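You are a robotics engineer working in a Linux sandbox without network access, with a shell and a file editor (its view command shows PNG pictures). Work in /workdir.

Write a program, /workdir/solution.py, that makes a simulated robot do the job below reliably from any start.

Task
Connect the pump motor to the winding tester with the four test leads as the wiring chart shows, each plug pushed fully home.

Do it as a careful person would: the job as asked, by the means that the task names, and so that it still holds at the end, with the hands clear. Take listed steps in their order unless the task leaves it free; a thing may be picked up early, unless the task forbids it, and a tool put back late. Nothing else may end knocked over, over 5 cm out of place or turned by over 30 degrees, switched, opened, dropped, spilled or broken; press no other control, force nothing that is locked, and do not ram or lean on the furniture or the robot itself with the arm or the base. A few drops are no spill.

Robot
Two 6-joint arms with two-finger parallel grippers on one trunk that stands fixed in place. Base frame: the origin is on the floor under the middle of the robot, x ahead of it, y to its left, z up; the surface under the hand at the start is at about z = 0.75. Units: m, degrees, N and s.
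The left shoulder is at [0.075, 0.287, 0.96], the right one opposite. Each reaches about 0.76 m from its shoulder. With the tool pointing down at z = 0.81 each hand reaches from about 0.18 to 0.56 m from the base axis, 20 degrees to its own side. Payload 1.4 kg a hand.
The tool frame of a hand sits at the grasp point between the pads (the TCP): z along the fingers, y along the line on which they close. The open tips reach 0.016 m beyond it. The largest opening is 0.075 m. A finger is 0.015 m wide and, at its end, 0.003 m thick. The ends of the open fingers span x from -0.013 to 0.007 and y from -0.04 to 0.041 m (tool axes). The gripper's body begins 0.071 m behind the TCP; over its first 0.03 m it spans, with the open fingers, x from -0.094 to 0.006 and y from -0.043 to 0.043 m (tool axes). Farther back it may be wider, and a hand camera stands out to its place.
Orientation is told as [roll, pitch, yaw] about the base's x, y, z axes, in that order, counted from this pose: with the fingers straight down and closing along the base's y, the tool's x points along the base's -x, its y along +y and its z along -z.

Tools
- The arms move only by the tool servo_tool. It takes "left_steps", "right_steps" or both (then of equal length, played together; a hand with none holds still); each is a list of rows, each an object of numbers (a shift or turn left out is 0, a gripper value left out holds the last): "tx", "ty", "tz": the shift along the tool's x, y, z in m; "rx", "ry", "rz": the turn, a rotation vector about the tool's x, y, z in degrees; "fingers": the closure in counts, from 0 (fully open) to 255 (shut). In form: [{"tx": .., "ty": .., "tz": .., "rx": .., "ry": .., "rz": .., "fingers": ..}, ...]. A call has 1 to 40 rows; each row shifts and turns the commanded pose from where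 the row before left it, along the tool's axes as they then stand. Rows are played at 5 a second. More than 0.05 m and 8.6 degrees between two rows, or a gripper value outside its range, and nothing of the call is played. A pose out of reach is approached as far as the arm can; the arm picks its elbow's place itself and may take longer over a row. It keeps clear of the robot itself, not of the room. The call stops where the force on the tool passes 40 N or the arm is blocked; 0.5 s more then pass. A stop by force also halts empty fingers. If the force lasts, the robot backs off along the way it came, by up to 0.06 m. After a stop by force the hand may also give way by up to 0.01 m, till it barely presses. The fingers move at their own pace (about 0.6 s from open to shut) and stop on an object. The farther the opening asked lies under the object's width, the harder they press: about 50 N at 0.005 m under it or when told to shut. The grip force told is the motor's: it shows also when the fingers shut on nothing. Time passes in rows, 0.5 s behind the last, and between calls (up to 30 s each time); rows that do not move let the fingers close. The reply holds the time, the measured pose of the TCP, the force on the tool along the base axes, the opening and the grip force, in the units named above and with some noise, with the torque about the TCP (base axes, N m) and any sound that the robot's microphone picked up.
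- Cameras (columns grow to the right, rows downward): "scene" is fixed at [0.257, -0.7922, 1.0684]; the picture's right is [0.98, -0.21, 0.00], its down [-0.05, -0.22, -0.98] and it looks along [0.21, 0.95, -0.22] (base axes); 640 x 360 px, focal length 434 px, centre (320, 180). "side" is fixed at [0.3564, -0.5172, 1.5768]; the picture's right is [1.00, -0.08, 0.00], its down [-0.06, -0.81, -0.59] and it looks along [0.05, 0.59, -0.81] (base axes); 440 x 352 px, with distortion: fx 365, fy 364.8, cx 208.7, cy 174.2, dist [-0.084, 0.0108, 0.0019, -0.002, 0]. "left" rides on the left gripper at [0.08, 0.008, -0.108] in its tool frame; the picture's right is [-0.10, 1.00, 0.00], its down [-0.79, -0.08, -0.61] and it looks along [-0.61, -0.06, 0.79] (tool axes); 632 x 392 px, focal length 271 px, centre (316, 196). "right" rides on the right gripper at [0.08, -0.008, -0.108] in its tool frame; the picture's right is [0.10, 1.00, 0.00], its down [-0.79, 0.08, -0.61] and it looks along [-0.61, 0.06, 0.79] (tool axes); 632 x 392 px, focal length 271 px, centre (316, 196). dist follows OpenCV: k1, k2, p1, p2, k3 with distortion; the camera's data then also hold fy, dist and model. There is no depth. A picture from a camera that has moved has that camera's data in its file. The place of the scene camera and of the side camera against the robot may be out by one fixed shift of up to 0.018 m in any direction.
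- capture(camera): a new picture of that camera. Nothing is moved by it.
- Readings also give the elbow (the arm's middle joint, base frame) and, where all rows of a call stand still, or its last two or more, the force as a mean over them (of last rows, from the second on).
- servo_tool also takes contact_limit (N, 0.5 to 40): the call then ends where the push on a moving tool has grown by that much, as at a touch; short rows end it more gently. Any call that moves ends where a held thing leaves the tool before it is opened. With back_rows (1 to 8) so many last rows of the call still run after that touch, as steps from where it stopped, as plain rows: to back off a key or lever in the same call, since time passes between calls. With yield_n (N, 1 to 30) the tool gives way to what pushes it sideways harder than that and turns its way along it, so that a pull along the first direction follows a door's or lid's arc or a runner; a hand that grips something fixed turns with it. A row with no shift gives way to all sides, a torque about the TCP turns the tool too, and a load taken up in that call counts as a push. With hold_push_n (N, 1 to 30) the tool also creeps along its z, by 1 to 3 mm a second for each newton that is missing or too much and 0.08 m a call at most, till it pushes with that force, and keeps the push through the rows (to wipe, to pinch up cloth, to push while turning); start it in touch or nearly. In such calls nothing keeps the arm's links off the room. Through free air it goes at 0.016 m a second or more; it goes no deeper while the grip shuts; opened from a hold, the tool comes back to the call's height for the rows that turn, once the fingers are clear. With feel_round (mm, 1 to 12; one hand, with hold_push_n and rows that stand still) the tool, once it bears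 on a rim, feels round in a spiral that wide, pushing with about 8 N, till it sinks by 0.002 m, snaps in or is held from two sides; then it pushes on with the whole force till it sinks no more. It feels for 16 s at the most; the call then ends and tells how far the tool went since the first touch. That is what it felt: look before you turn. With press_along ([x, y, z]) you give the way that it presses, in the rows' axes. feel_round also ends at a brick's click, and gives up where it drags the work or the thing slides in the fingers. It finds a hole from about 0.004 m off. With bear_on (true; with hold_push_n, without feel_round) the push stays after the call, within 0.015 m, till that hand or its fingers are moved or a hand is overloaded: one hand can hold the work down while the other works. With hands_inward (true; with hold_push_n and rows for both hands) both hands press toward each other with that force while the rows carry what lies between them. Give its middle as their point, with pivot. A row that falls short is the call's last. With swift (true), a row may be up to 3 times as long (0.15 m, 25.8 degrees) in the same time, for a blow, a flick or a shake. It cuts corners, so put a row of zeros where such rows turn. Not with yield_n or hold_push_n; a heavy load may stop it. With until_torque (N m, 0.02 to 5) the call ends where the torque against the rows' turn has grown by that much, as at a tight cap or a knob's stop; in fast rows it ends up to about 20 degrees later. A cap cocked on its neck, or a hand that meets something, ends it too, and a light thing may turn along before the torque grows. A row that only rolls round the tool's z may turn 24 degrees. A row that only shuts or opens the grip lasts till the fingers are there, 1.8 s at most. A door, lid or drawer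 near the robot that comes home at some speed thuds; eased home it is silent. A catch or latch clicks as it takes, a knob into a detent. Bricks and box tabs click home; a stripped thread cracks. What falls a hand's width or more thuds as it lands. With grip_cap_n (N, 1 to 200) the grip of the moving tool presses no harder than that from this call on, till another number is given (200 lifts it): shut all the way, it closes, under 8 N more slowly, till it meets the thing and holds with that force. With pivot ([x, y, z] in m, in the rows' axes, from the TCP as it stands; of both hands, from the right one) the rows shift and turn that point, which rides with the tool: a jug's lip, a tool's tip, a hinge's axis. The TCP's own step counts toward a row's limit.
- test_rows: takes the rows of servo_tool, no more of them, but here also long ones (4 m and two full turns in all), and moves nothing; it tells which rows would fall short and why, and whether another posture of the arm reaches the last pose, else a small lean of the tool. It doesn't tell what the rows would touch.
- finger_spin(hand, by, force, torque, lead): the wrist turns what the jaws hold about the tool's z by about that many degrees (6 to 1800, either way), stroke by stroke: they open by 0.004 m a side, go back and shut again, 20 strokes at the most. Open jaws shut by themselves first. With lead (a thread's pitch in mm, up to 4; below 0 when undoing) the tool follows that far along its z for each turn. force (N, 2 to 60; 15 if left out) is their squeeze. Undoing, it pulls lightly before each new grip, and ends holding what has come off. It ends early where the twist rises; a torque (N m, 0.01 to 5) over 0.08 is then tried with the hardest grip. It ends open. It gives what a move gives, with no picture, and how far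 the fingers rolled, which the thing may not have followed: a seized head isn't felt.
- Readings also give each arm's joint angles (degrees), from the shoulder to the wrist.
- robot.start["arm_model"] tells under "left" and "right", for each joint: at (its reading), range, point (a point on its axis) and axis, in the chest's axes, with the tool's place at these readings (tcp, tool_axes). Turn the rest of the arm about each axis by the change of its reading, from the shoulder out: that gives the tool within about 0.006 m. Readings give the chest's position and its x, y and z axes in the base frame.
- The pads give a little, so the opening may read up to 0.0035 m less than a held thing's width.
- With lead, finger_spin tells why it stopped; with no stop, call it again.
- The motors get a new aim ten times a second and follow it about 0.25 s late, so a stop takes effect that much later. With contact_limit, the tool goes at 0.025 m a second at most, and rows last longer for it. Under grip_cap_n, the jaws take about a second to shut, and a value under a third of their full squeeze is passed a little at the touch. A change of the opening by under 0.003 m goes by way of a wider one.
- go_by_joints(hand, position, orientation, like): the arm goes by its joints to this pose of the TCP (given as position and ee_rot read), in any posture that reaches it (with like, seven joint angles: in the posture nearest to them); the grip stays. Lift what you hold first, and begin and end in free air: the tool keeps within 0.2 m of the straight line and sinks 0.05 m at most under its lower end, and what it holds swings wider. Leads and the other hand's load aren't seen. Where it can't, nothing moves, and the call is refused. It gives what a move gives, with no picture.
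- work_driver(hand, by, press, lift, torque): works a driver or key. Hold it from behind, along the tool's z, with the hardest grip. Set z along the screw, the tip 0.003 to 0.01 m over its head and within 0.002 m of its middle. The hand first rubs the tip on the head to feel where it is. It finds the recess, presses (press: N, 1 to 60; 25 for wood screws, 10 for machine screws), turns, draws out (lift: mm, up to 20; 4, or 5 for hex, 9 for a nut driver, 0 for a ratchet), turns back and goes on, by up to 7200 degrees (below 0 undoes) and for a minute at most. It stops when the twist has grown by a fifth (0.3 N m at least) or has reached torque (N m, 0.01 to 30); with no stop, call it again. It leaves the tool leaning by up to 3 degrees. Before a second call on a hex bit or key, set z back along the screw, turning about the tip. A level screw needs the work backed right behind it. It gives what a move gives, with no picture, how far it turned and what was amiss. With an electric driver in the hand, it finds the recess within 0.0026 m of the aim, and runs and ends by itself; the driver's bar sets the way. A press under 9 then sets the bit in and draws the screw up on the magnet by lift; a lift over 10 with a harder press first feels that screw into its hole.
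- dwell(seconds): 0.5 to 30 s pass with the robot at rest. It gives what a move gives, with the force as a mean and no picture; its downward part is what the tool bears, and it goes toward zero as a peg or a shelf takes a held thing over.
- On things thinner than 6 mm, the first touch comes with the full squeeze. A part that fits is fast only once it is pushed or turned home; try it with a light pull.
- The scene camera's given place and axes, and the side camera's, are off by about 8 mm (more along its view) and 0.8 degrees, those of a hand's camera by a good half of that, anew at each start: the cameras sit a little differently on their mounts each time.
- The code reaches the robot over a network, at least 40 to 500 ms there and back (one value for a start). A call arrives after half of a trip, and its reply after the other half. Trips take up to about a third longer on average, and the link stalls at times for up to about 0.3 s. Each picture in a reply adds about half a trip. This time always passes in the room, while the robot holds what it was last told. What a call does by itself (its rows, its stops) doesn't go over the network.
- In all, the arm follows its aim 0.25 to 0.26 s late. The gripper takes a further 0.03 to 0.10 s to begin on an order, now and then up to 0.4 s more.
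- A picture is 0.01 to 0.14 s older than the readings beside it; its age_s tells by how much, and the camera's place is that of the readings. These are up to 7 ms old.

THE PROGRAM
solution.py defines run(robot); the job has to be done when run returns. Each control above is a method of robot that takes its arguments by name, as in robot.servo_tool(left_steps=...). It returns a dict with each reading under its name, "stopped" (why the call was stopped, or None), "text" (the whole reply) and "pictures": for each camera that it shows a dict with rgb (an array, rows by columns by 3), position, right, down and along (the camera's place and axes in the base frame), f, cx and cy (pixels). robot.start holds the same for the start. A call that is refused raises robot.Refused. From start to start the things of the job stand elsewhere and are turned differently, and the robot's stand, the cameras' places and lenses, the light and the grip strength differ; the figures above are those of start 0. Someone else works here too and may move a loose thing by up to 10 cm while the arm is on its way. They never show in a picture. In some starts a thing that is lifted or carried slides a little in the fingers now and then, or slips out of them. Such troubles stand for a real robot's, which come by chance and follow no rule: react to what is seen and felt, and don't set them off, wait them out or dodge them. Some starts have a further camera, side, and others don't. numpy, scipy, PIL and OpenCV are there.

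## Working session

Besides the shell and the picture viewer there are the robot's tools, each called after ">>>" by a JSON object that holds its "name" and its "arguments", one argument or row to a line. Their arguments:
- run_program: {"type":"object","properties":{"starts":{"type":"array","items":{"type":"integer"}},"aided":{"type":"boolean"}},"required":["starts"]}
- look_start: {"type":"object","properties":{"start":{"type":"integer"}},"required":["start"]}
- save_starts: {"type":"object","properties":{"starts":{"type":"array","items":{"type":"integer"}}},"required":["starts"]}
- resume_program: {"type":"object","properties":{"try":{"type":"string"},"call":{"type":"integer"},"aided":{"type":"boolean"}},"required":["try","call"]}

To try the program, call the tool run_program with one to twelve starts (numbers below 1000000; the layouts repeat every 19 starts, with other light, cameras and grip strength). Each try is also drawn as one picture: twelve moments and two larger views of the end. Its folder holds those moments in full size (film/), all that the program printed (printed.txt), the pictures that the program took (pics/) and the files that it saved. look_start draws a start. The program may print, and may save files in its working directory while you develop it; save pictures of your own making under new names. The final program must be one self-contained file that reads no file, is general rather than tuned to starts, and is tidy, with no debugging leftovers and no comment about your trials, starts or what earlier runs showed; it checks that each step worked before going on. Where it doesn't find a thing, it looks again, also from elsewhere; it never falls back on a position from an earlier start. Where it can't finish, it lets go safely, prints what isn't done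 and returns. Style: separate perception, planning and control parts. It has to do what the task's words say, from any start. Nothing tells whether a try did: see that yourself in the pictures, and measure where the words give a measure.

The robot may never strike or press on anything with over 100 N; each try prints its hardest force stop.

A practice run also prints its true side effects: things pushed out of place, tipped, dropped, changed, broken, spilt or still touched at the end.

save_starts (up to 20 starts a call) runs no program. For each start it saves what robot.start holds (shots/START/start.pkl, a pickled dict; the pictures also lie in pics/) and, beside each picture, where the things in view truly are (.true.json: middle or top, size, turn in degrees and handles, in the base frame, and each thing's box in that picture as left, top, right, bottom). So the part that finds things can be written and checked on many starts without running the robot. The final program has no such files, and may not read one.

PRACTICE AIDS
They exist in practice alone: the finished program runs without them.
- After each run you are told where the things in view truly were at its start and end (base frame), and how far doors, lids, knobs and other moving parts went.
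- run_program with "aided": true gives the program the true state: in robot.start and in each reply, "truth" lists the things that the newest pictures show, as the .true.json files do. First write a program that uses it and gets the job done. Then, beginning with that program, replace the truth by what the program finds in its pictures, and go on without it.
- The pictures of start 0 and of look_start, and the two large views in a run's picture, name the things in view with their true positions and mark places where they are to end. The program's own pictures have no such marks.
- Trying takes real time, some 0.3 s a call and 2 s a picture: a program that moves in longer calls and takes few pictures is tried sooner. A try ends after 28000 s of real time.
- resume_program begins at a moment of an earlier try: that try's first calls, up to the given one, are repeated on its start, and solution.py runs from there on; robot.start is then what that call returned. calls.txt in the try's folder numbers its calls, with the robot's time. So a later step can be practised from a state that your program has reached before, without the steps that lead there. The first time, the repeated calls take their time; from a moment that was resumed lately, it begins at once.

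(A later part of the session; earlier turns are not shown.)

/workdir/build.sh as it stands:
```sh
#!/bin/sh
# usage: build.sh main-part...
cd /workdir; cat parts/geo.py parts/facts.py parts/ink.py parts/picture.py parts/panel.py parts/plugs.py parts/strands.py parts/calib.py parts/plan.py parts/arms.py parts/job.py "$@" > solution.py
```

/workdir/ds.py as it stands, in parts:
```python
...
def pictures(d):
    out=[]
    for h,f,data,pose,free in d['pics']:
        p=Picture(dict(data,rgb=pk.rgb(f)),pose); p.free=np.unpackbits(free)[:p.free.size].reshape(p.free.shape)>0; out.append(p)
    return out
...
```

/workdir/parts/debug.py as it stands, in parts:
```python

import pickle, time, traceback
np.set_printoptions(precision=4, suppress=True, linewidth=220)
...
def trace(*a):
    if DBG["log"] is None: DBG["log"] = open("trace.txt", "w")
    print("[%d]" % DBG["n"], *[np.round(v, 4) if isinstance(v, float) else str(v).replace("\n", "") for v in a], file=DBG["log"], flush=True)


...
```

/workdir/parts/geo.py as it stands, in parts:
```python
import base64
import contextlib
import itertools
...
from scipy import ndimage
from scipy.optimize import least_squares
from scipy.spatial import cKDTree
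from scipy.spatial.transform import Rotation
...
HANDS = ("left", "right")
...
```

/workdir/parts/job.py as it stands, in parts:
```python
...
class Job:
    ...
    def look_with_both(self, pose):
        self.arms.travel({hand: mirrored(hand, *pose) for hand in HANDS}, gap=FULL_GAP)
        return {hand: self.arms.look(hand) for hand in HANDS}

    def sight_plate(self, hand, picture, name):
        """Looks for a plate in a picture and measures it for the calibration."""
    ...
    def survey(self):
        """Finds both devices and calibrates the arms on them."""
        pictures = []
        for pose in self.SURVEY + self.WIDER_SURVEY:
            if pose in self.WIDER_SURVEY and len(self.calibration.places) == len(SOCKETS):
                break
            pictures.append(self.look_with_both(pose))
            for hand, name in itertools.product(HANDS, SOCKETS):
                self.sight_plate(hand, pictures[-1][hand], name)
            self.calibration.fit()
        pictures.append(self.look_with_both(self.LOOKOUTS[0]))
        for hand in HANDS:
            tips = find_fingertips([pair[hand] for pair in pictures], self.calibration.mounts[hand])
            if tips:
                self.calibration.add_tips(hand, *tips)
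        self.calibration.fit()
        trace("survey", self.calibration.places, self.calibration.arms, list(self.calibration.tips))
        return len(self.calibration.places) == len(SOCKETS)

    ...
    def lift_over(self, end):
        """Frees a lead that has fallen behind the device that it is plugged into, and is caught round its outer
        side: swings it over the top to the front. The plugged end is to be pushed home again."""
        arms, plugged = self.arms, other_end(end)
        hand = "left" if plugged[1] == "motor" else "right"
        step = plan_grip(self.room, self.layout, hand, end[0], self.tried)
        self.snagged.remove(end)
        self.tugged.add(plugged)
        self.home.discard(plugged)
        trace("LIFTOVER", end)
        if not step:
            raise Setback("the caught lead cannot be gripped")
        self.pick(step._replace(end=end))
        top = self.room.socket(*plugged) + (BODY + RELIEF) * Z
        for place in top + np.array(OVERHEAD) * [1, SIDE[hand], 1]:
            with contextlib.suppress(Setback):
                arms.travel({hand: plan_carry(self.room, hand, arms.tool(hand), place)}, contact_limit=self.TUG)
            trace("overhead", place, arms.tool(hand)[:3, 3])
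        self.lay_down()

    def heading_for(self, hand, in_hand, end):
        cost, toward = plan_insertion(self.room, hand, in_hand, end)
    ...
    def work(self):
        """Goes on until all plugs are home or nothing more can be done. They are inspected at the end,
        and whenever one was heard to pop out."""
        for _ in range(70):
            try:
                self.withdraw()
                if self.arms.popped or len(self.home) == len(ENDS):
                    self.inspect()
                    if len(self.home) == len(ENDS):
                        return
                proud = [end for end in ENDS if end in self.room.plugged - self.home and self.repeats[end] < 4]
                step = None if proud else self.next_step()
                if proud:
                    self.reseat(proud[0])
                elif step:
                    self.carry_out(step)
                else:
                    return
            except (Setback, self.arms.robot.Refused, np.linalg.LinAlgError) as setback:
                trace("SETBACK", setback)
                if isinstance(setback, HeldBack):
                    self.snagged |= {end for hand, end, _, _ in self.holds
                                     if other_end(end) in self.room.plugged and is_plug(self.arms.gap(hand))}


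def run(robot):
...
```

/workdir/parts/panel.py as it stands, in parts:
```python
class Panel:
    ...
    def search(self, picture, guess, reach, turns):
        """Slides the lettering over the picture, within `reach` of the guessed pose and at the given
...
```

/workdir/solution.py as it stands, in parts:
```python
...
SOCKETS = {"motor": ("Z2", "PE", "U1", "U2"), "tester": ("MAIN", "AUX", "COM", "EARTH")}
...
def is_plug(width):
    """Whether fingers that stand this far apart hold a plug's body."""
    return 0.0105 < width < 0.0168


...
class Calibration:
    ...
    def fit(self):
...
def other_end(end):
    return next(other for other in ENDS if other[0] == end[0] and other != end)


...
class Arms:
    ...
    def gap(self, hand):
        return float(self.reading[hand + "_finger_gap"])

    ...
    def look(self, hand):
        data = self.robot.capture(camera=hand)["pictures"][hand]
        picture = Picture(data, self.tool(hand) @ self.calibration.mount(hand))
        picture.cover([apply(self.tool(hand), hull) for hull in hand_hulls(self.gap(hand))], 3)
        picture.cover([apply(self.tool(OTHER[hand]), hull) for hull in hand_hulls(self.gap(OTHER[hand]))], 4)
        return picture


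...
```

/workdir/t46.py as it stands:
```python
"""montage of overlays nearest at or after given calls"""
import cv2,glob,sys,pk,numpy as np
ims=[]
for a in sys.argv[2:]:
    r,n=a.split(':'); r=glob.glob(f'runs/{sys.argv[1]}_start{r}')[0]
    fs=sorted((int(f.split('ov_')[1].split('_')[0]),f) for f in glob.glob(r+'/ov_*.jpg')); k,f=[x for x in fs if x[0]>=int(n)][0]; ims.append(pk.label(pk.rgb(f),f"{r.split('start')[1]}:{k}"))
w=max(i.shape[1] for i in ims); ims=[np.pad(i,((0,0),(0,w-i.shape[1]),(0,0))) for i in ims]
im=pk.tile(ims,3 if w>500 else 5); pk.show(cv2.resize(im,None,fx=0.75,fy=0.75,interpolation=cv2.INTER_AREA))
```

View /workdir/runs/024_start218/film.png

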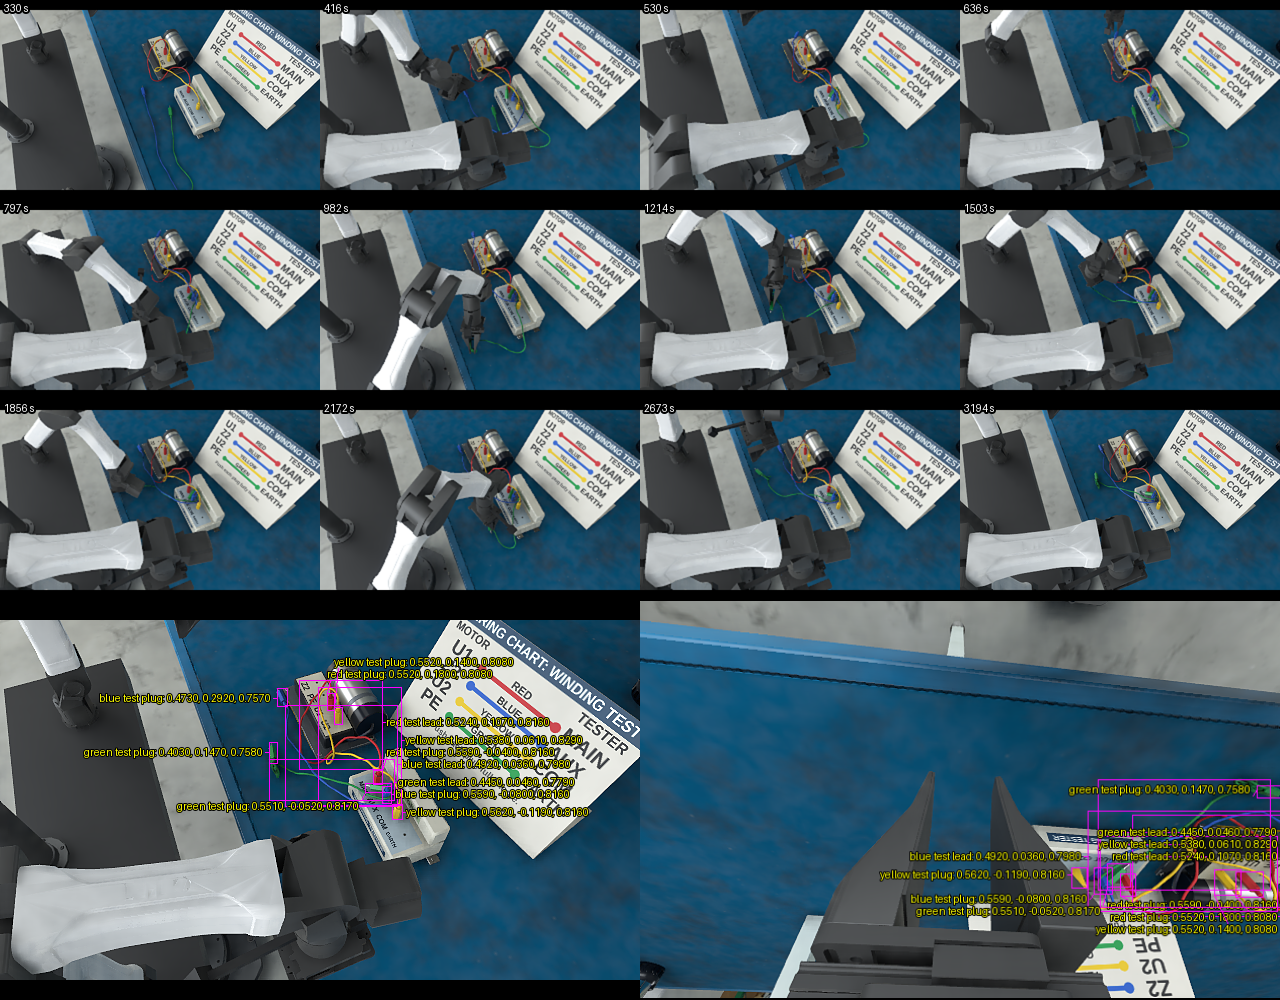

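```bash
cd /workdir && grep -E "\] hold " runs/024_start218/trace.txt | cut -c1-70 | awk 'NR<=40' | paste - - ; grep -E "\] hold " runs/020_start218/trace.txt | cut -c1-70 | paste - - | head -5; python3 t46.py 024 218:298 218:323 218:413 218:461 218:805 218:1075
```

```text
[23] hold [-0.0889 -2.8869  2.7391] 0.7744 False	[26] hold [-0.6131 -2.0527  3.1554] 0.7771 False
[37] hold [-0.2858 -3.1242  3.1433] 0.8087 False	[46] hold [-0.2915 -3.1643  3.1861] 0.8422 False
[258] hold [1.4125 4.3446 1.4503] 0.7261 False	[261] hold [1.5862 6.1496 1.0925] 0.6408 False
[272] hold [1.6043 6.7475 1.0134] 0.6456 False	[296] hold [-1.0454  9.3272 -1.9662] 0.8163 False
[321] hold [-1.1769  4.8605  1.1739] 0.393 False	[345] hold [-0.4758 -1.6114 -0.0343] 0.3621 False
[370] hold [-2.2127  5.6232 -4.3346] 0.0108 False	[411] hold [ 1.6349 -1.6215  0.7996] 0.0 False
[435] hold [ 1.5531 -1.9137  1.34  ] 0.0 False	[459] hold [ 1.6846 -2.0479 -3.0981] 0.0 False
[484] hold [ 1.6329 -1.9885 -1.5773] 0.0 False	[619] hold [ 2.2561 -4.6602  0.9185] 0.6831 False
[672] hold [ 1.6316 -1.4602  0.117 ] 0.8035 False	[675] hold [ 1.7994 -0.1692  0.1471] 0.8168 False
[686] hold [ 2.0066 -0.3925  0.1602] 0.7797 False	[697] hold [ 2.0747 -0.6805  0.1706] 0.7907 False
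[707] hold [ 1.9687 -0.4576  0.1735] 0.8609 False	[718] hold [ 2.1575 -1.0978  0.2265] 0.8208 False
[729] hold [ 2.1456 -1.5542  0.2684] 0.8287 False	[753] hold [ 1.3779 -0.301  -0.0024] 0.598 False
[756] hold [1.6092 1.7619 0.5428] 0.4691 True	[780] hold [ 1.1869  0.3267 -0.175 ] 0.3311 False
[803] hold [ 1.72   -0.3398 -1.8515] 0.0 False	[900] hold [ 1.4729 -0.3917 -0.5553] 0.4546 False
[924] hold [-0.6155  8.3979 -2.4664] 0.8036 False	[947] hold [-1.7405 10.1671  0.8617] 0.8581 True
[1016] hold [-1.1724  7.1962 -1.0804] 0.9079 False	[1073] hold [ 2.1595 -2.1188  3.2027] 0.0 False
[1159] hold [ 1.6637 -2.5741 -3.3595] 0.0 False	[1183] hold [ 1.3703 -2.1626 -0.0637] 0.0 False
[1206] hold [ 1.4411 -1.5913 -0.6598] 0.0 False	[1253] hold [ 1.4409 -1.0127  3.01  ] 0.0 False
[1278] hold [ 1.4591 -0.4871 -3.1178] 0.0 False	[1354] hold [ 1.0503  0.045  -1.0981] 0.0 False
[1379] hold [ 1.2956 -0.3593 -0.8467] 0.0 False	[1402] hold [ 1.6737 -2.2978 -0.7047] 0.0 False
[52] hold [ 0.0565  0.1674 -1.672 ] 0.9188 False	[55] hold [ 0.0738  0.1834 -1.2805] 0.9622 False
[86] hold [0.1179 1.5082 0.8659] 0.8297 False	[89] hold [ 0.156  -0.9656  0.0655] 0.9795 False
[120] hold [0.0835 1.0164 0.7717] 0.9961 False	[123] hold [0.2672 0.6613 0.3935] 0.9912 False
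[169] hold [ 0.4522 -1.106   2.0368] 0.9635 False	[172] hold [ 0.7451 -1.7701  2.1998] 0.9421 False
```

View /workdir/viz/a.png

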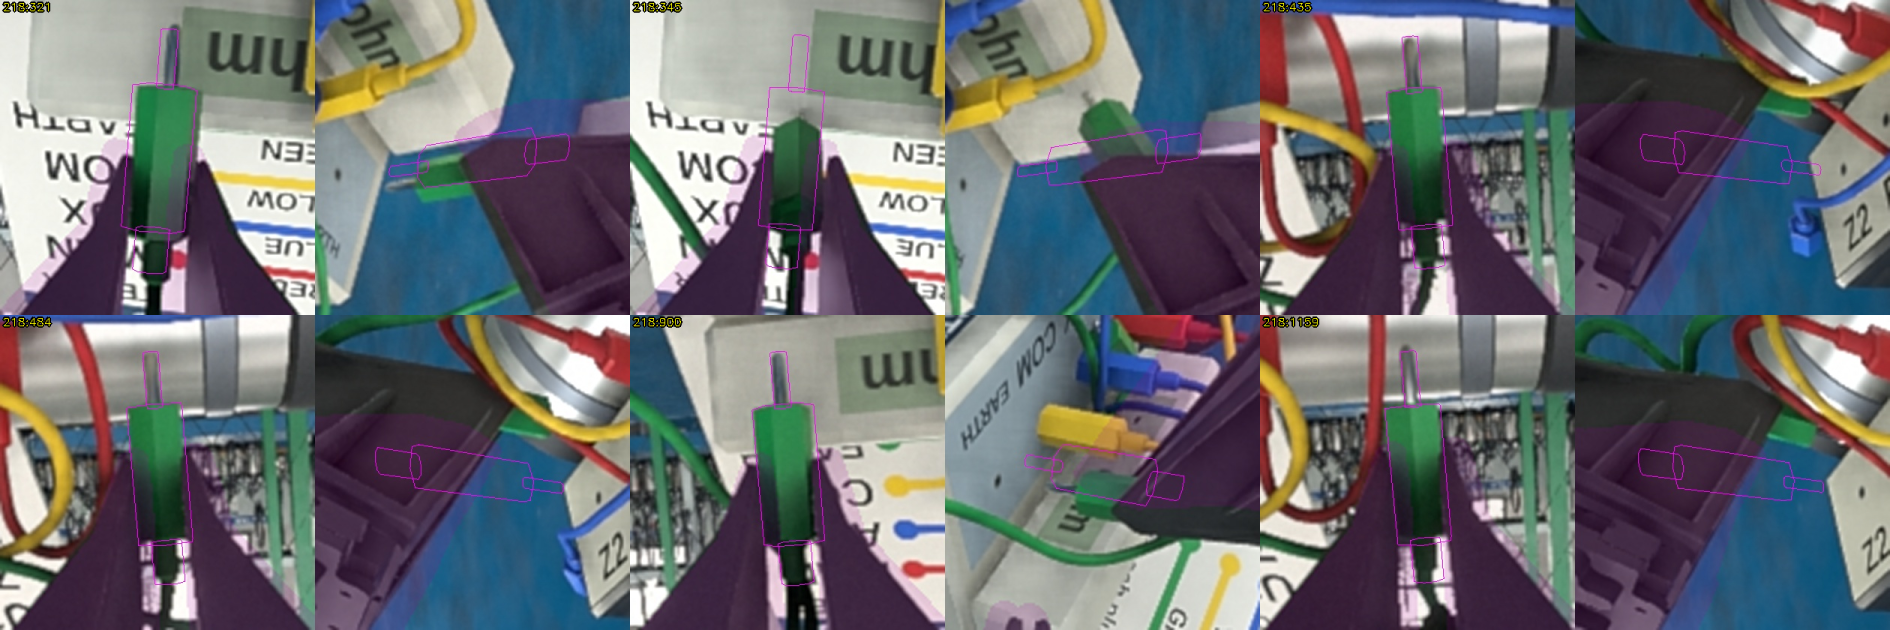

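```bash
cd /workdir && python3 - <<'E'
def edit(p,pairs):
    s=open(p).read()
    for a,b in pairs:
        assert s.count(a)==1,(p,s.count(a),a)
        s=s.replace(a,b)
    open(p,'w').write(s)
edit('parts/job.py',[
('''            except (Setback, self.arms.robot.Refused, np.linalg.LinAlgError) as setback:
                trace("SETBACK", setback)
                if isinstance(setback, HeldBack):
                    self.snagged |= {end for hand, end, _, _ in self.holds
                                     if other_end(end) in self.room.plugged and is_plug(self.arms.gap(hand))}
''','''            except HeldBack:
                trace("SETBACK", sys.exc_info()[1])
                self.snagged |= {end for hand, end, _, _ in self.holds
                                 if other_end(end) in self.room.plugged and is_plug(self.arms.gap(hand))}
            except (Setback, self.arms.robot.Refused, np.linalg.LinAlgError):
                trace("SETBACK", sys.exc_info()[1])
                continue
''')])
edit('parts/debug.py',[('import pickle, time, traceback','import pickle, time, traceback, sys')])
edit('parts/geo.py',[('import base64\n','''"""Connects the pump motor to the winding tester with the four test leads.

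The hands' cameras find the two socket plates, and the arms are calibrated on them. Then each plug is
picked up, brought over its socket while the other hand's camera watches, and pushed in until it is heard
to snap and seen to be home. A step that fails is given up safely and planned anew from a fresh look.
"""

import base64
''')])
E
cat > final.py <<'E'
import re,subprocess,ast
subprocess.run(['./build.sh'])
out=[l for l in open('solution.py') if not re.match(r'\s*(trace|overlay)\(',l) and not l.rstrip().endswith('# debug')]
s=''.join(out); ast.parse(s); open('solution.py','w').write(s)
tree=ast.parse(s)
# unused names
import collections
words=collections.Counter(re.findall(r'[A-Za-z_]\w*',s))
for n in ast.walk(tree):
    if isinstance(n,(ast.FunctionDef,ast.ClassDef)) and words[n.name]<2: print('unused def',n.name)
    if isinstance(n,(ast.Import,ast.ImportFrom)):
        for a in n.names:
            if words[a.asname or a.name]<2: print('unused import',a.name)
    if isinstance(n,ast.FunctionDef):
        loads={m.id for m in ast.walk(n) if isinstance(m,ast.Name) and isinstance(m.ctx,ast.Load)}
        for m in ast.walk(n):
            if isinstance(m,ast.Name) and isinstance(m.ctx,ast.Store) and m.id not in loads and m.id!='_': print('unused local',n.name,m.id)
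        for a in n.args.args:
            if a.arg not in loads and a.arg!='self': print('unused arg',n.name,a.arg)
    if isinstance(n,ast.Attribute) and isinstance(n.ctx,ast.Store) and words[n.attr]<2: print('unused attr',n.attr)
for w,c in words.items():
    if w.isupper() and len(w)>3 and c<2 and re.search(r'\b%s\b[^\n]*= '%w,s): print('unused const',w)
print(len(out),'lines; longest',sorted(((len(l.rstrip()),i+1) for i,l in enumerate(out)),reverse=True)[:12])
E
python3 final.py; cut -c1-130 parts/ink.py | head -20; cat parts/panel.py parts/strands.py
```

```text
unused import least_squares
unused def run
2001 lines; longest [(125, 729), (124, 1566), (124, 1212), (123, 281), (122, 1718), (122, 1432), (121, 1087), (121, 963), (121, 957), (121, 340), (120, 1234), (120, 699)]
LETTERING = {
    "motor": (
        "eNrF00F2hCAMAND4WGTpEegxupj3uNi8QW9Gb8IR6I4Fz5QkwGh1Ztm6Mco3AYIA/3IRBcwcWEoTEYfzMiUo/A4XiIajOhLtpqx0FkyS"
        "wfqBSTM15kkZ7RgOZmnpbFG2PovawRwFyRI3K2zxq0xSmCs98hglDGUOwuzXk90GezS25sbmHfu89+huhFlIeGYfg92Uubo9ynDHYDBQ"
        "9uDpnbKdWOGnd0yWMGUW75jUqneenm4IUTozy8zUAS8s+PWSOa7FlbdnTy+Y1yaAnoaXTJMs0M9bmc5LMGkqjc2xH8srZnJrgg3Ndxb2"
        "DFNrgizlwExnNZp7E2TbXjLZe8iS8MgiDoZJkvBIGUymAciFhGHEKEnqOqbtVzYsLuhuYbaNEX0ThcaIir4LTn4ejuo/1Vk8sHoDZTVa"
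        "pDNXDPzWGNAGO3YsCrYeC+kuuAxeo7+/fgAIVToY"),
    "tester": (
        "eNrt1DFO7DAQBuCx/CQ3yHOBEF9jkcLmKhxhJZpFrISpKHMBjkLhiPZJ7woTUVA+0xnJiplJNssigTgAuIrkL8545lcAftdXy3kLTaPo"
        "W+agqTWzNugMSR+9gH6nyCAE2WTmND+ViAXyR5Z1RPS0Z2gCqJJcF7I5ZiHrhBgO7M6DDru1JmGYjSpdps0RuyFm5h+ACSu+ycT+4m35"
        "nyZmmBGzK2G6MPOwVTQigQXsh4GYDdk0M9tEZmqcGcSZub5fWIUYmcWJZa4XPjCiGJlhhXazMDiw4rg2OO2fAnGDLrOt0a6Y0fb9tATx"
        "uWKWzofimdnrh5pZQ6BmNh7YvZzWCnuNtm3ciJY/oF6T3HRcPvqUpLb25dlzbbatXJmYLvmoIQu7eXm85ZvuGS7MdH7ft5ltrh57YeuK"
        "2zYx2iHsZFjGS54GbhL6eNYHYXW1Mp3lwZiw5rjI6KeZhollOvMhXFww2+rOcmiMrzEkCZKKkhBhh2VPmN3NzJkS15IyyZsn+jTH6FEX"
        "alSUrHBfvmCG+1XCCnjzzw/+I7wBWd0LQg=="),
}


class Panel:
    """The printed socket plate of a device. Its frame lies in the middle of the row of sockets,
    x away from the robot, y to the left, z up."""

    CELL = 0.0005
    NEAR, FAR, HALF_WIDTH, BORDER = -0.040, 0.022, 0.088, 0.008
    DEPTH_SCALE = {"motor": 0.993, "tester": 0.985}

    def __init__(self, name):
        self.name = name
        x = np.arange(self.FAR + self.BORDER - self.CELL / 2, self.NEAR - self.BORDER, -self.CELL)[:, None]
        y = np.arange(self.HALF_WIDTH + self.BORDER - self.CELL / 2, -self.HALF_WIDTH - self.BORDER, -self.CELL)[None]
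        self.from_cells = np.array([[0, -self.CELL, x[0, 0]], [-self.CELL, 0, y[0, 0]], [0, 0, 1]])
        self.from_cells[0] *= self.DEPTH_SCALE[name]
        beyond = np.maximum(np.maximum(x - self.FAR, self.NEAR - x), np.abs(y) - self.HALF_WIDTH)
        ink = np.zeros(beyond.shape, np.float32)
        bits = np.unpackbits(np.frombuffer(zlib.decompress(base64.b64decode(LETTERING[name])), np.uint8))
        ink[98:132, 36:348] = bits.reshape(34, 312)
        for socket_y in SOCKET_Y:
            ink += 0.7 * np.clip((0.0023 - np.hypot(x, y - socket_y)) / self.CELL + 0.5, 0, 1)
        trusted = beyond < 0.004
        if name == "motor":
            trusted &= x < self.FAR - 0.003
        else:
            trusted &= x > self.NEAR + 0.002
        self.layers = np.dstack([ink, beyond > 0, trusted]).astype(np.float32)

    def search(self, picture, guess, reach, turns):
        """Slides the lettering over the picture, within `reach` of the guessed pose and at the given
        turns from it. Returns the best pose and its correlation."""
        cell = 0.0015
        template = blur(cv2.resize(self.layers[22:-20, 27:-27, 0], None, fx=1 / 3, fy=1 / 3,
                                   interpolation=cv2.INTER_AREA), 0.8)
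        middle = self.from_cells @ [26.5 + 1.5 * template.shape[1], 21.5 + 1.5 * template.shape[0], 1]
        pad = np.ceil(np.asarray(reach) / cell).astype(int)
        rows, cols = template.shape + 2 * pad
        x, y = np.meshgrid((rows - 1) / 2 - np.arange(rows), (cols - 1) / 2 - np.arange(cols), indexing="ij")
        grid = np.dstack([x * cell + middle[0], y * cell + middle[1], np.zeros_like(x)])
        grey = picture.rgb.min(2)
        best = (guess, 0.0)
        for degrees in turns:
            pose = guess @ frame(turn(Z, degrees), np.zeros(3))
            flat = picture.sample(grey, apply(pose, grid))
            paper = cv2.morphologyEx(flat, cv2.MORPH_CLOSE, np.ones((5, 5), np.uint8))
            ink = blur((paper - flat) / (paper + 60.0), 0.6)
            ink[::2, ::2] += 0.02
            score = cv2.matchTemplate(ink, template, cv2.TM_CCOEFF_NORMED)
            at = np.unravel_index(score.argmax(), score.shape)
            if score[at] > best[1]:
                best = (pose @ frame(np.eye(3), np.r_[(pad - at) * cell, 0.0]), float(score[at]))
        return best

    def render(self, picture, in_camera, origin, size):
        """The plate's layers as a window of the picture would show them."""
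        centre = (picture.centre - origin) * 2 + 0.5
        lens = np.array([[2 * picture.f, 0, centre[0]], [0, 2 * picture.f, centre[1]], [0, 0, 1]])
        warp = lens @ in_camera[:3, [0, 1, 3]] @ self.from_cells
        smooth = blur(self.layers, max(0.25 * np.linalg.norm(in_camera[:3, 3]) / picture.f / self.CELL, 0.4))
        fine = cv2.warpPerspective(smooth, warp, tuple(int(n) for n in 2 * size))
        return cv2.resize(fine, tuple(int(n) for n in size), interpolation=cv2.INTER_AREA)

    def slide(self, picture, pose, origin, marks, reach):
        """Turns the plate about the camera, by up to `reach` pixels, until its lettering covers the dark
        marks in a window of the picture."""
        ink = self.render(picture, pose, origin, np.array(marks.shape[::-1]))[..., 0]
        score = cv2.matchTemplate(np.pad(blur(marks, 0.8), reach), blur(ink, 0.8) - blur(ink, 4.0), cv2.TM_CCORR)
        shift = np.array(np.unravel_index(score.argmax(), score.shape))[::-1] - reach
        middle = origin + np.array(ndimage.center_of_mass(ink + 1e-6))[::-1]
        return twist(np.r_[np.zeros(3), np.cross(*unit(picture.rays([middle, middle + shift])))]) @ pose

    def align(self, picture, guess):
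        """Refines the plate's pose by comparing its rendering with the picture.
        Returns the pose in the camera's frame, its information matrix and the correlation, or None."""
        pose = start = inverse(picture.pose) @ guess
        outline = np.array([[x, y, 0] for x in (self.NEAR - 0.01, self.FAR + 0.01) for y in (-0.1, 0.1)])
        corners = picture.pixels(apply(pose, outline))
        origin = np.clip(corners.min(0) - 10, 0, picture.size).astype(int)
        end = np.clip(corners.max(0) + 10, 0, picture.size).astype(int)
        if (end - origin).min() < 24:
            return None
        window = np.s_[origin[1]:end[1], origin[0]:end[0]]
        rgb, per_mm = picture.rgb[window], 0.001 * picture.f / np.linalg.norm(pose[:3, 3])
        rays = picture.rays(np.dstack(np.meshgrid(np.arange(origin[0], end[0]), np.arange(origin[1], end[1]))))
        stroke = np.ones((2 * int(2.5 * per_mm) + 3,) * 2, np.uint8)
        paper = cv2.morphologyEx(blur(rgb.min(2), 0.7), cv2.MORPH_CLOSE, stroke)
        coloured = blur(rgb.min(2), 0.7) < 0.5 * blur(rgb.max(2), 0.7) - 8
        marks = (paper - blur(rgb.min(2), 0.7)) / (paper + 60.0) * (picture.free[window] & ~grow(coloured, 2))
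        pose = self.slide(picture, pose, origin, marks, int(3 + 8 * per_mm))
        steepness = np.clip(-2 * unit(pose[:3, 3]) @ pose[:3, 2], 0.4, 1.0)
        for sigma in (1.8 * per_mm * steepness, 1.0 * per_mm * steepness, 0.7, 0.7):
            layers = self.render(picture, pose, origin, end - origin)
            trusted = (layers[..., 2] > 0.5) & picture.free[window]
            inner = trusted & ~grow(layers[..., 1] > 0.2, sigma + 1.5)
            if inner.sum() < 300:
                return None
            hidden = inner & ((paper < 0.55 * np.percentile(paper[inner], 75)) | coloured)
            use = trusted & ~grow(hidden, 1.5 + 2 * per_mm) & ~(grow(hidden, 2 + 7 * per_mm) & ~inner)
            if (use & inner).sum() < 300:
                return None
            weight = use.astype(np.float32)[..., None]

            def local(image, width):
                return blur(image * weight, width) / (blur(weight, width) + 1e-4)

            wide = 5.0 * per_mm + sigma
            light = local(rgb.mean(2, keepdims=True), wide) + 10.0
            seen = ((local(rgb, sigma) - local(rgb, wide)) / light)[use]
            for _ in range(3):
                model = blur(self.render(picture, pose, origin, end - origin)[..., :2], 0.7)
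                slope_v, slope_u = np.gradient(model, axis=(0, 1))
                flow = self.flow(picture, pose, rays)
                stack = np.concatenate([model[..., None], slope_u[..., None] * flow[..., None, 0, :]
                                        + slope_v[..., None] * flow[..., None, 1, :]], -1)
                stack = stack.reshape(stack.shape[:2] + (14,)).astype(np.float32)
                stack = (local(stack, sigma) - local(stack, wide))[use].reshape(-1, 2, 7).astype(float)
                paints = np.linalg.lstsq(stack[..., 0], seen, rcond=None)[0]
                fitted = stack[..., 0] @ paints
                miss = seen - fitted
                spread = np.zeros(use.shape, np.float32)
                spread[use] = (miss ** 2).mean(1)
                spread = local(spread[..., None], 2.0 * per_mm)[use][:, 0]
                trust = 1.0 / (spread + 2.0 * np.median(spread) + 1e-5)
                jacobian = -np.einsum("nlk,lc->nck", stack[..., 1:], paints)
                weighted = jacobian * trust[:, None, None] / (30.0 * max(sigma, 1.0) ** 2)
                information = np.einsum("nck,ncj->kj", weighted, jacobian)
                prior = np.diag(1.0 / np.array([0.02, 0.02, 0.02, 0.06, 0.06, 0.06]) ** 2)
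                pull = np.einsum("nck,nc->k", weighted, miss) - prior @ untwist(inverse(start) @ pose)
                pose = pose @ twist(np.linalg.solve(information + prior, pull))
        ink, rim = stack[inner[use], :, 0].T
        shade = seen[inner[use]].mean(1)
        ink, shade = (v - rim * (rim @ v) / (rim @ rim + 1e-9) for v in (ink, shade))
        return (pose, information, -np.corrcoef(shade, ink)[0, 1]) if ink.std() > 0.02 else None

    @staticmethod
    def flow(picture, pose, rays):
        """How the plate's image moves (pixels) at each ray with a small twist of the plate."""
        depth = pose[:3, 3] @ pose[:3, 2] / np.minimum(rays @ pose[:3, 2], -0.02)
        points = (rays * depth[..., None] - pose[:3, 3]) @ pose[:3, :3]
        rows = (np.eye(3)[:2] - rays[..., :2, None] * Z) * (picture.f / depth)[..., None, None] @ pose[:3, :3]
        return np.concatenate([rows, np.cross(points[..., None, :], rows)], -1)


def ridge_of(mask):
    """The pixels along the middle of a mask's shapes, and each pixel's distance from their edge."""
    inward = cv2.distanceTransform(mask.astype(np.uint8), cv2.DIST_L2, 5)
    return mask & (inward > cv2.dilate(inward, np.ones((3, 3))) - 0.3), inward


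def find_strands(pictures, colour):
    """Points in space along a lead, as far as three or more pictures agree on them, and its radius at each."""
    heights = TABLE + np.arange(0.002, 0.15, 0.002)
    ridges = [ridge_of(picture.masks[colour] & picture.free) for picture in pictures]
    nearness = [0.8 * np.exp(-(ndimage.distance_transform_edt(inward == 0) / 2) ** 2)
                + 0.2 * np.exp(-(ndimage.distance_transform_edt(~ridge) / 3) ** 2) for ridge, inward in ridges]
    found = [np.zeros((0, 5))]
    for index, (picture, (ridge, inward)) in enumerate(zip(pictures, ridges)):
        pixels = np.argwhere(ridge)[:20000]
        if len(pixels) > 10:
            points = picture.on_level(pixels[:, None, ::-1], heights[:, None])
            support = sum(other.sample(near, points) for other, near in zip(pictures, nearness) if other is not picture)
            support = ndimage.gaussian_filter1d(support, 1.0, axis=1) - 2 * (heights - TABLE)
            points = points[np.arange(len(pixels)), support.argmax(1)]
            radii = (inward[ridge][:20000] - 0.5) * ((points - picture.pose[:3, 3]) @ picture.pose[:3, 2]) / picture.f
            found.append(np.c_[points, radii, np.full(len(points), index)][support.max(1) > 1.3])
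    found = np.vstack(found)
    found = found[on_bench(found[:, :2])]
    tree, strands = cKDTree(found[:, :3]), []
    for first in np.unique(np.round(found[:, :3] / 0.003), axis=0, return_index=True)[1]:
        near = found[tree.query_ball_point(found[first, :3], 0.004)]
        if len(set(near[:, 4])) >= 3:
            strands.append(np.median(near[:, :4], 0))
    return np.reshape(strands, (-1, 4))


def direction_at(strands, point):
    """The way a lead runs at one of its points, toward the side on which less of it lies; None if unclear."""
    offsets = strands[:, :3] - point
    distances = np.linalg.norm(offsets, axis=1)
    near = offsets[distances < 0.011]
    _, spread, axes = np.linalg.svd(near - near.mean(0))
    if len(near) < 6 or spread[0] < 2.2 * spread[1]:
        return None
    return axes[0] * (-1 if offsets[(0.04 < distances) & (distances < 0.09)].sum(0) @ axes[0] > 0 else 1)


def is_crossed(pictures, plug, socket):
    """Whether a cable passes between a socket and the face of the plug that hovers over it."""
    offsets = 0.001 * np.mgrid[-8:9, -8:9, 2:18].reshape(3, -1).T
    places = socket + offsets[None, np.linalg.norm(offsets[:, :2], axis=1) < 0.0085]
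    shown = [picture.free & ~grow(picture.silhouette([apply(plug, hull) for hull in PLUG_HULLS]), 2) for picture in pictures]
    return any(np.all([picture.sample(picture.masks[colour] & own, places) > 0.5
                       for picture, own in zip(pictures, shown)], 0).sum() > 15 for colour in WIRING)
```

```bash
cd /workdir && python3 - <<'E'
def edit(p,pairs):
    s=open(p).read()
    for a,b in pairs:
        assert s.count(a)==1,(p,s.count(a),a)
        s=s.replace(a,b)
    open(p,'w').write(s)
edit('parts/geo.py',[('from scipy.optimize import least_squares\n','')])
edit('parts/job.py',[
('self.arms.robot.Refused, np.linalg.LinAlgError):','self.arms.robot.Refused, ValueError, cv2.error):'),
('''            pictures.append(self.look_with_both(pose))
            for hand, name in itertools.product(HANDS, SOCKETS):
                self.sight_plate(hand, pictures[-1][hand], name)
            self.calibration.fit()
''','''            with contextlib.suppress(Setback):
                pictures.append(self.look_with_both(pose))
                for hand, name in itertools.product(HANDS, SOCKETS):
                    self.sight_plate(hand, pictures[-1][hand], name)
                self.calibration.fit()
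''')])
E
python3 final.py; awk 'length>120 {print FILENAME":"FNR": "$0}' solution.py
```

```text
unused def run
2001 lines; longest [(125, 728), (124, 1566), (124, 1211), (123, 280), (122, 1718), (122, 1431), (121, 1086), (121, 962), (121, 956), (121, 339), (120, 1233), (120, 698)]
solution.py:280:         self.masks = {colour: tint & (self.saturation > 0.42) & (self.value > 0.08) for colour, tint in self.tints.items()}
solution.py:339:         score = cv2.matchTemplate(vivid[top:top + 116, left:left + 113], -wedge.astype(np.float32), cv2.TM_CCOEFF_NORMED)
solution.py:728:     shown = [picture.free & ~grow(picture.silhouette([apply(plug, hull) for hull in PLUG_HULLS]), 2) for picture in pictures]
solution.py:956:             wanted = np.minimum((at_ends[:, None] + 0.25 * np.maximum(away - 0.02, 0)).min(-1), [[0.05], [0.03], [0.04]])
solution.py:962:             return np.abs(b - a).max() + 1e4 * lack.max(1).sum() + 2e3 * carrying * astray + 700 * wading + 1e6 * blocked
solution.py:1086:     cost += (wrap(degrees - azimuth(plug[:3, 2])) / 120) ** 2 + 4 * np.linalg.norm(spots[:, :2, 3] - plug[:2, 3], axis=1)
solution.py:1211:             cost = costs + sum(room.strain(hand, shifted(tools, up * Z), gap, (0.0, -0.002), (0.005, 0.001), working_at=end)
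solution.py:1431:         self.reading = self.robot.go_by_joints(hand=hand, position=pose[:3, 3].tolist(), orientation=orientation.tolist(),
solution.py:1566:         ends = sorted(self.open_ends(), key=lambda end: sum(step.end == end for step in self.tried + 2 * self.fetched) // 7)
solution.py:1718:             arms.travel({hold.hand: self.draw(outer, reach) if hold.hand == outer else self.draw(inner, reach - 0.4, 0.15)
```

```bash
cd /workdir && ls && ls parts && wc -l parts/* solution.py && awk 'length>120 {print FILENAME": "FNR": "length}' solution.py
```

```text
an.py
base.py
build.sh
ds.py
ds012.pkl
ds013.pkl
ds016.pkl
e1.py
e2.py
e3.py
ev.py
exp1.py
exp2.py
exp_a.py
exp_base.py
fake.py
final.py
inc.pkl
ink.pkl
kin.py
lab.py
lim.py
mk.py
mkds.py
mkink.py
mont.py
obs.pkl
ok.py
old_panel.py
oldp.py
parts
parts_old1
parts_old2
parts_old3
parts_old4
parts_old5
parts_old6
parts_old7
parts_old8
parts_old9
pics
pk.py
runs
shots
simflow.py
sm.sh
sol_013.py
sol_016.py
sol_017.py
sol_018.py
sol_019.py
sol_020.py
sol_new.py
solution.py
start0
t1.py
t10.py
t11.py
t12.py
t13.py
t14.py
t15.py
t16.py
t17.py
t18.py
t19.py
t2.py
t20.py
t21.py
t22.py
t23.py
t24.py
t25.py
t26.py
t27.py
t28.py
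t29.py
t3.py
t30.py
t31.py
t32.py
t33.py
t34.py
t35.py
t36.py
t37.py
t38.pkl
t38.py
t39.py
t4.py
t40.py
t41.py
t42.pkl
t42.py
t43.py
t44.py
t45.py
t46.py
t47.py
t48.py
t49.py
t5.py
t50.py
t51.py
t52.py
t53.py
t54.py
t55.py
t56.py
t57.py
t58.py
t59.py
t6.py
t60.py
t61.pkl
t61.py
t62.py
t63.py
t64.py
t65.py
t66.py
t67.py
t68.py
t69.py
t7.py
t70.py
t71.py
t8.py
t9.py
tm.pkl
tm2.py
tmpl.py
tr.py
tr.sh
viz
x1.py
x2.py
arms.py
calib.py
debug.py
facts.py
geo.py
harness.py
ink.py
job.py
panel.py
picture.py
plan.py
plugs.py
strands.py
   188 parts/arms.py
    77 parts/calib.py
    65 parts/debug.py
    49 parts/facts.py
   182 parts/geo.py
    27 parts/harness.py
    15 parts/ink.py
   584 parts/job.py
   142 parts/panel.py
    99 parts/picture.py
   455 parts/plan.py
   191 parts/plugs.py
    52 parts/strands.py
  2001 solution.py
  4127 total
solution.py: 280: 123
solution.py: 339: 121
solution.py: 728: 125
solution.py: 956: 121
solution.py: 962: 121
solution.py: 1086: 121
solution.py: 1211: 124
solution.py: 1431: 122
solution.py: 1566: 124
solution.py: 1718: 122
```

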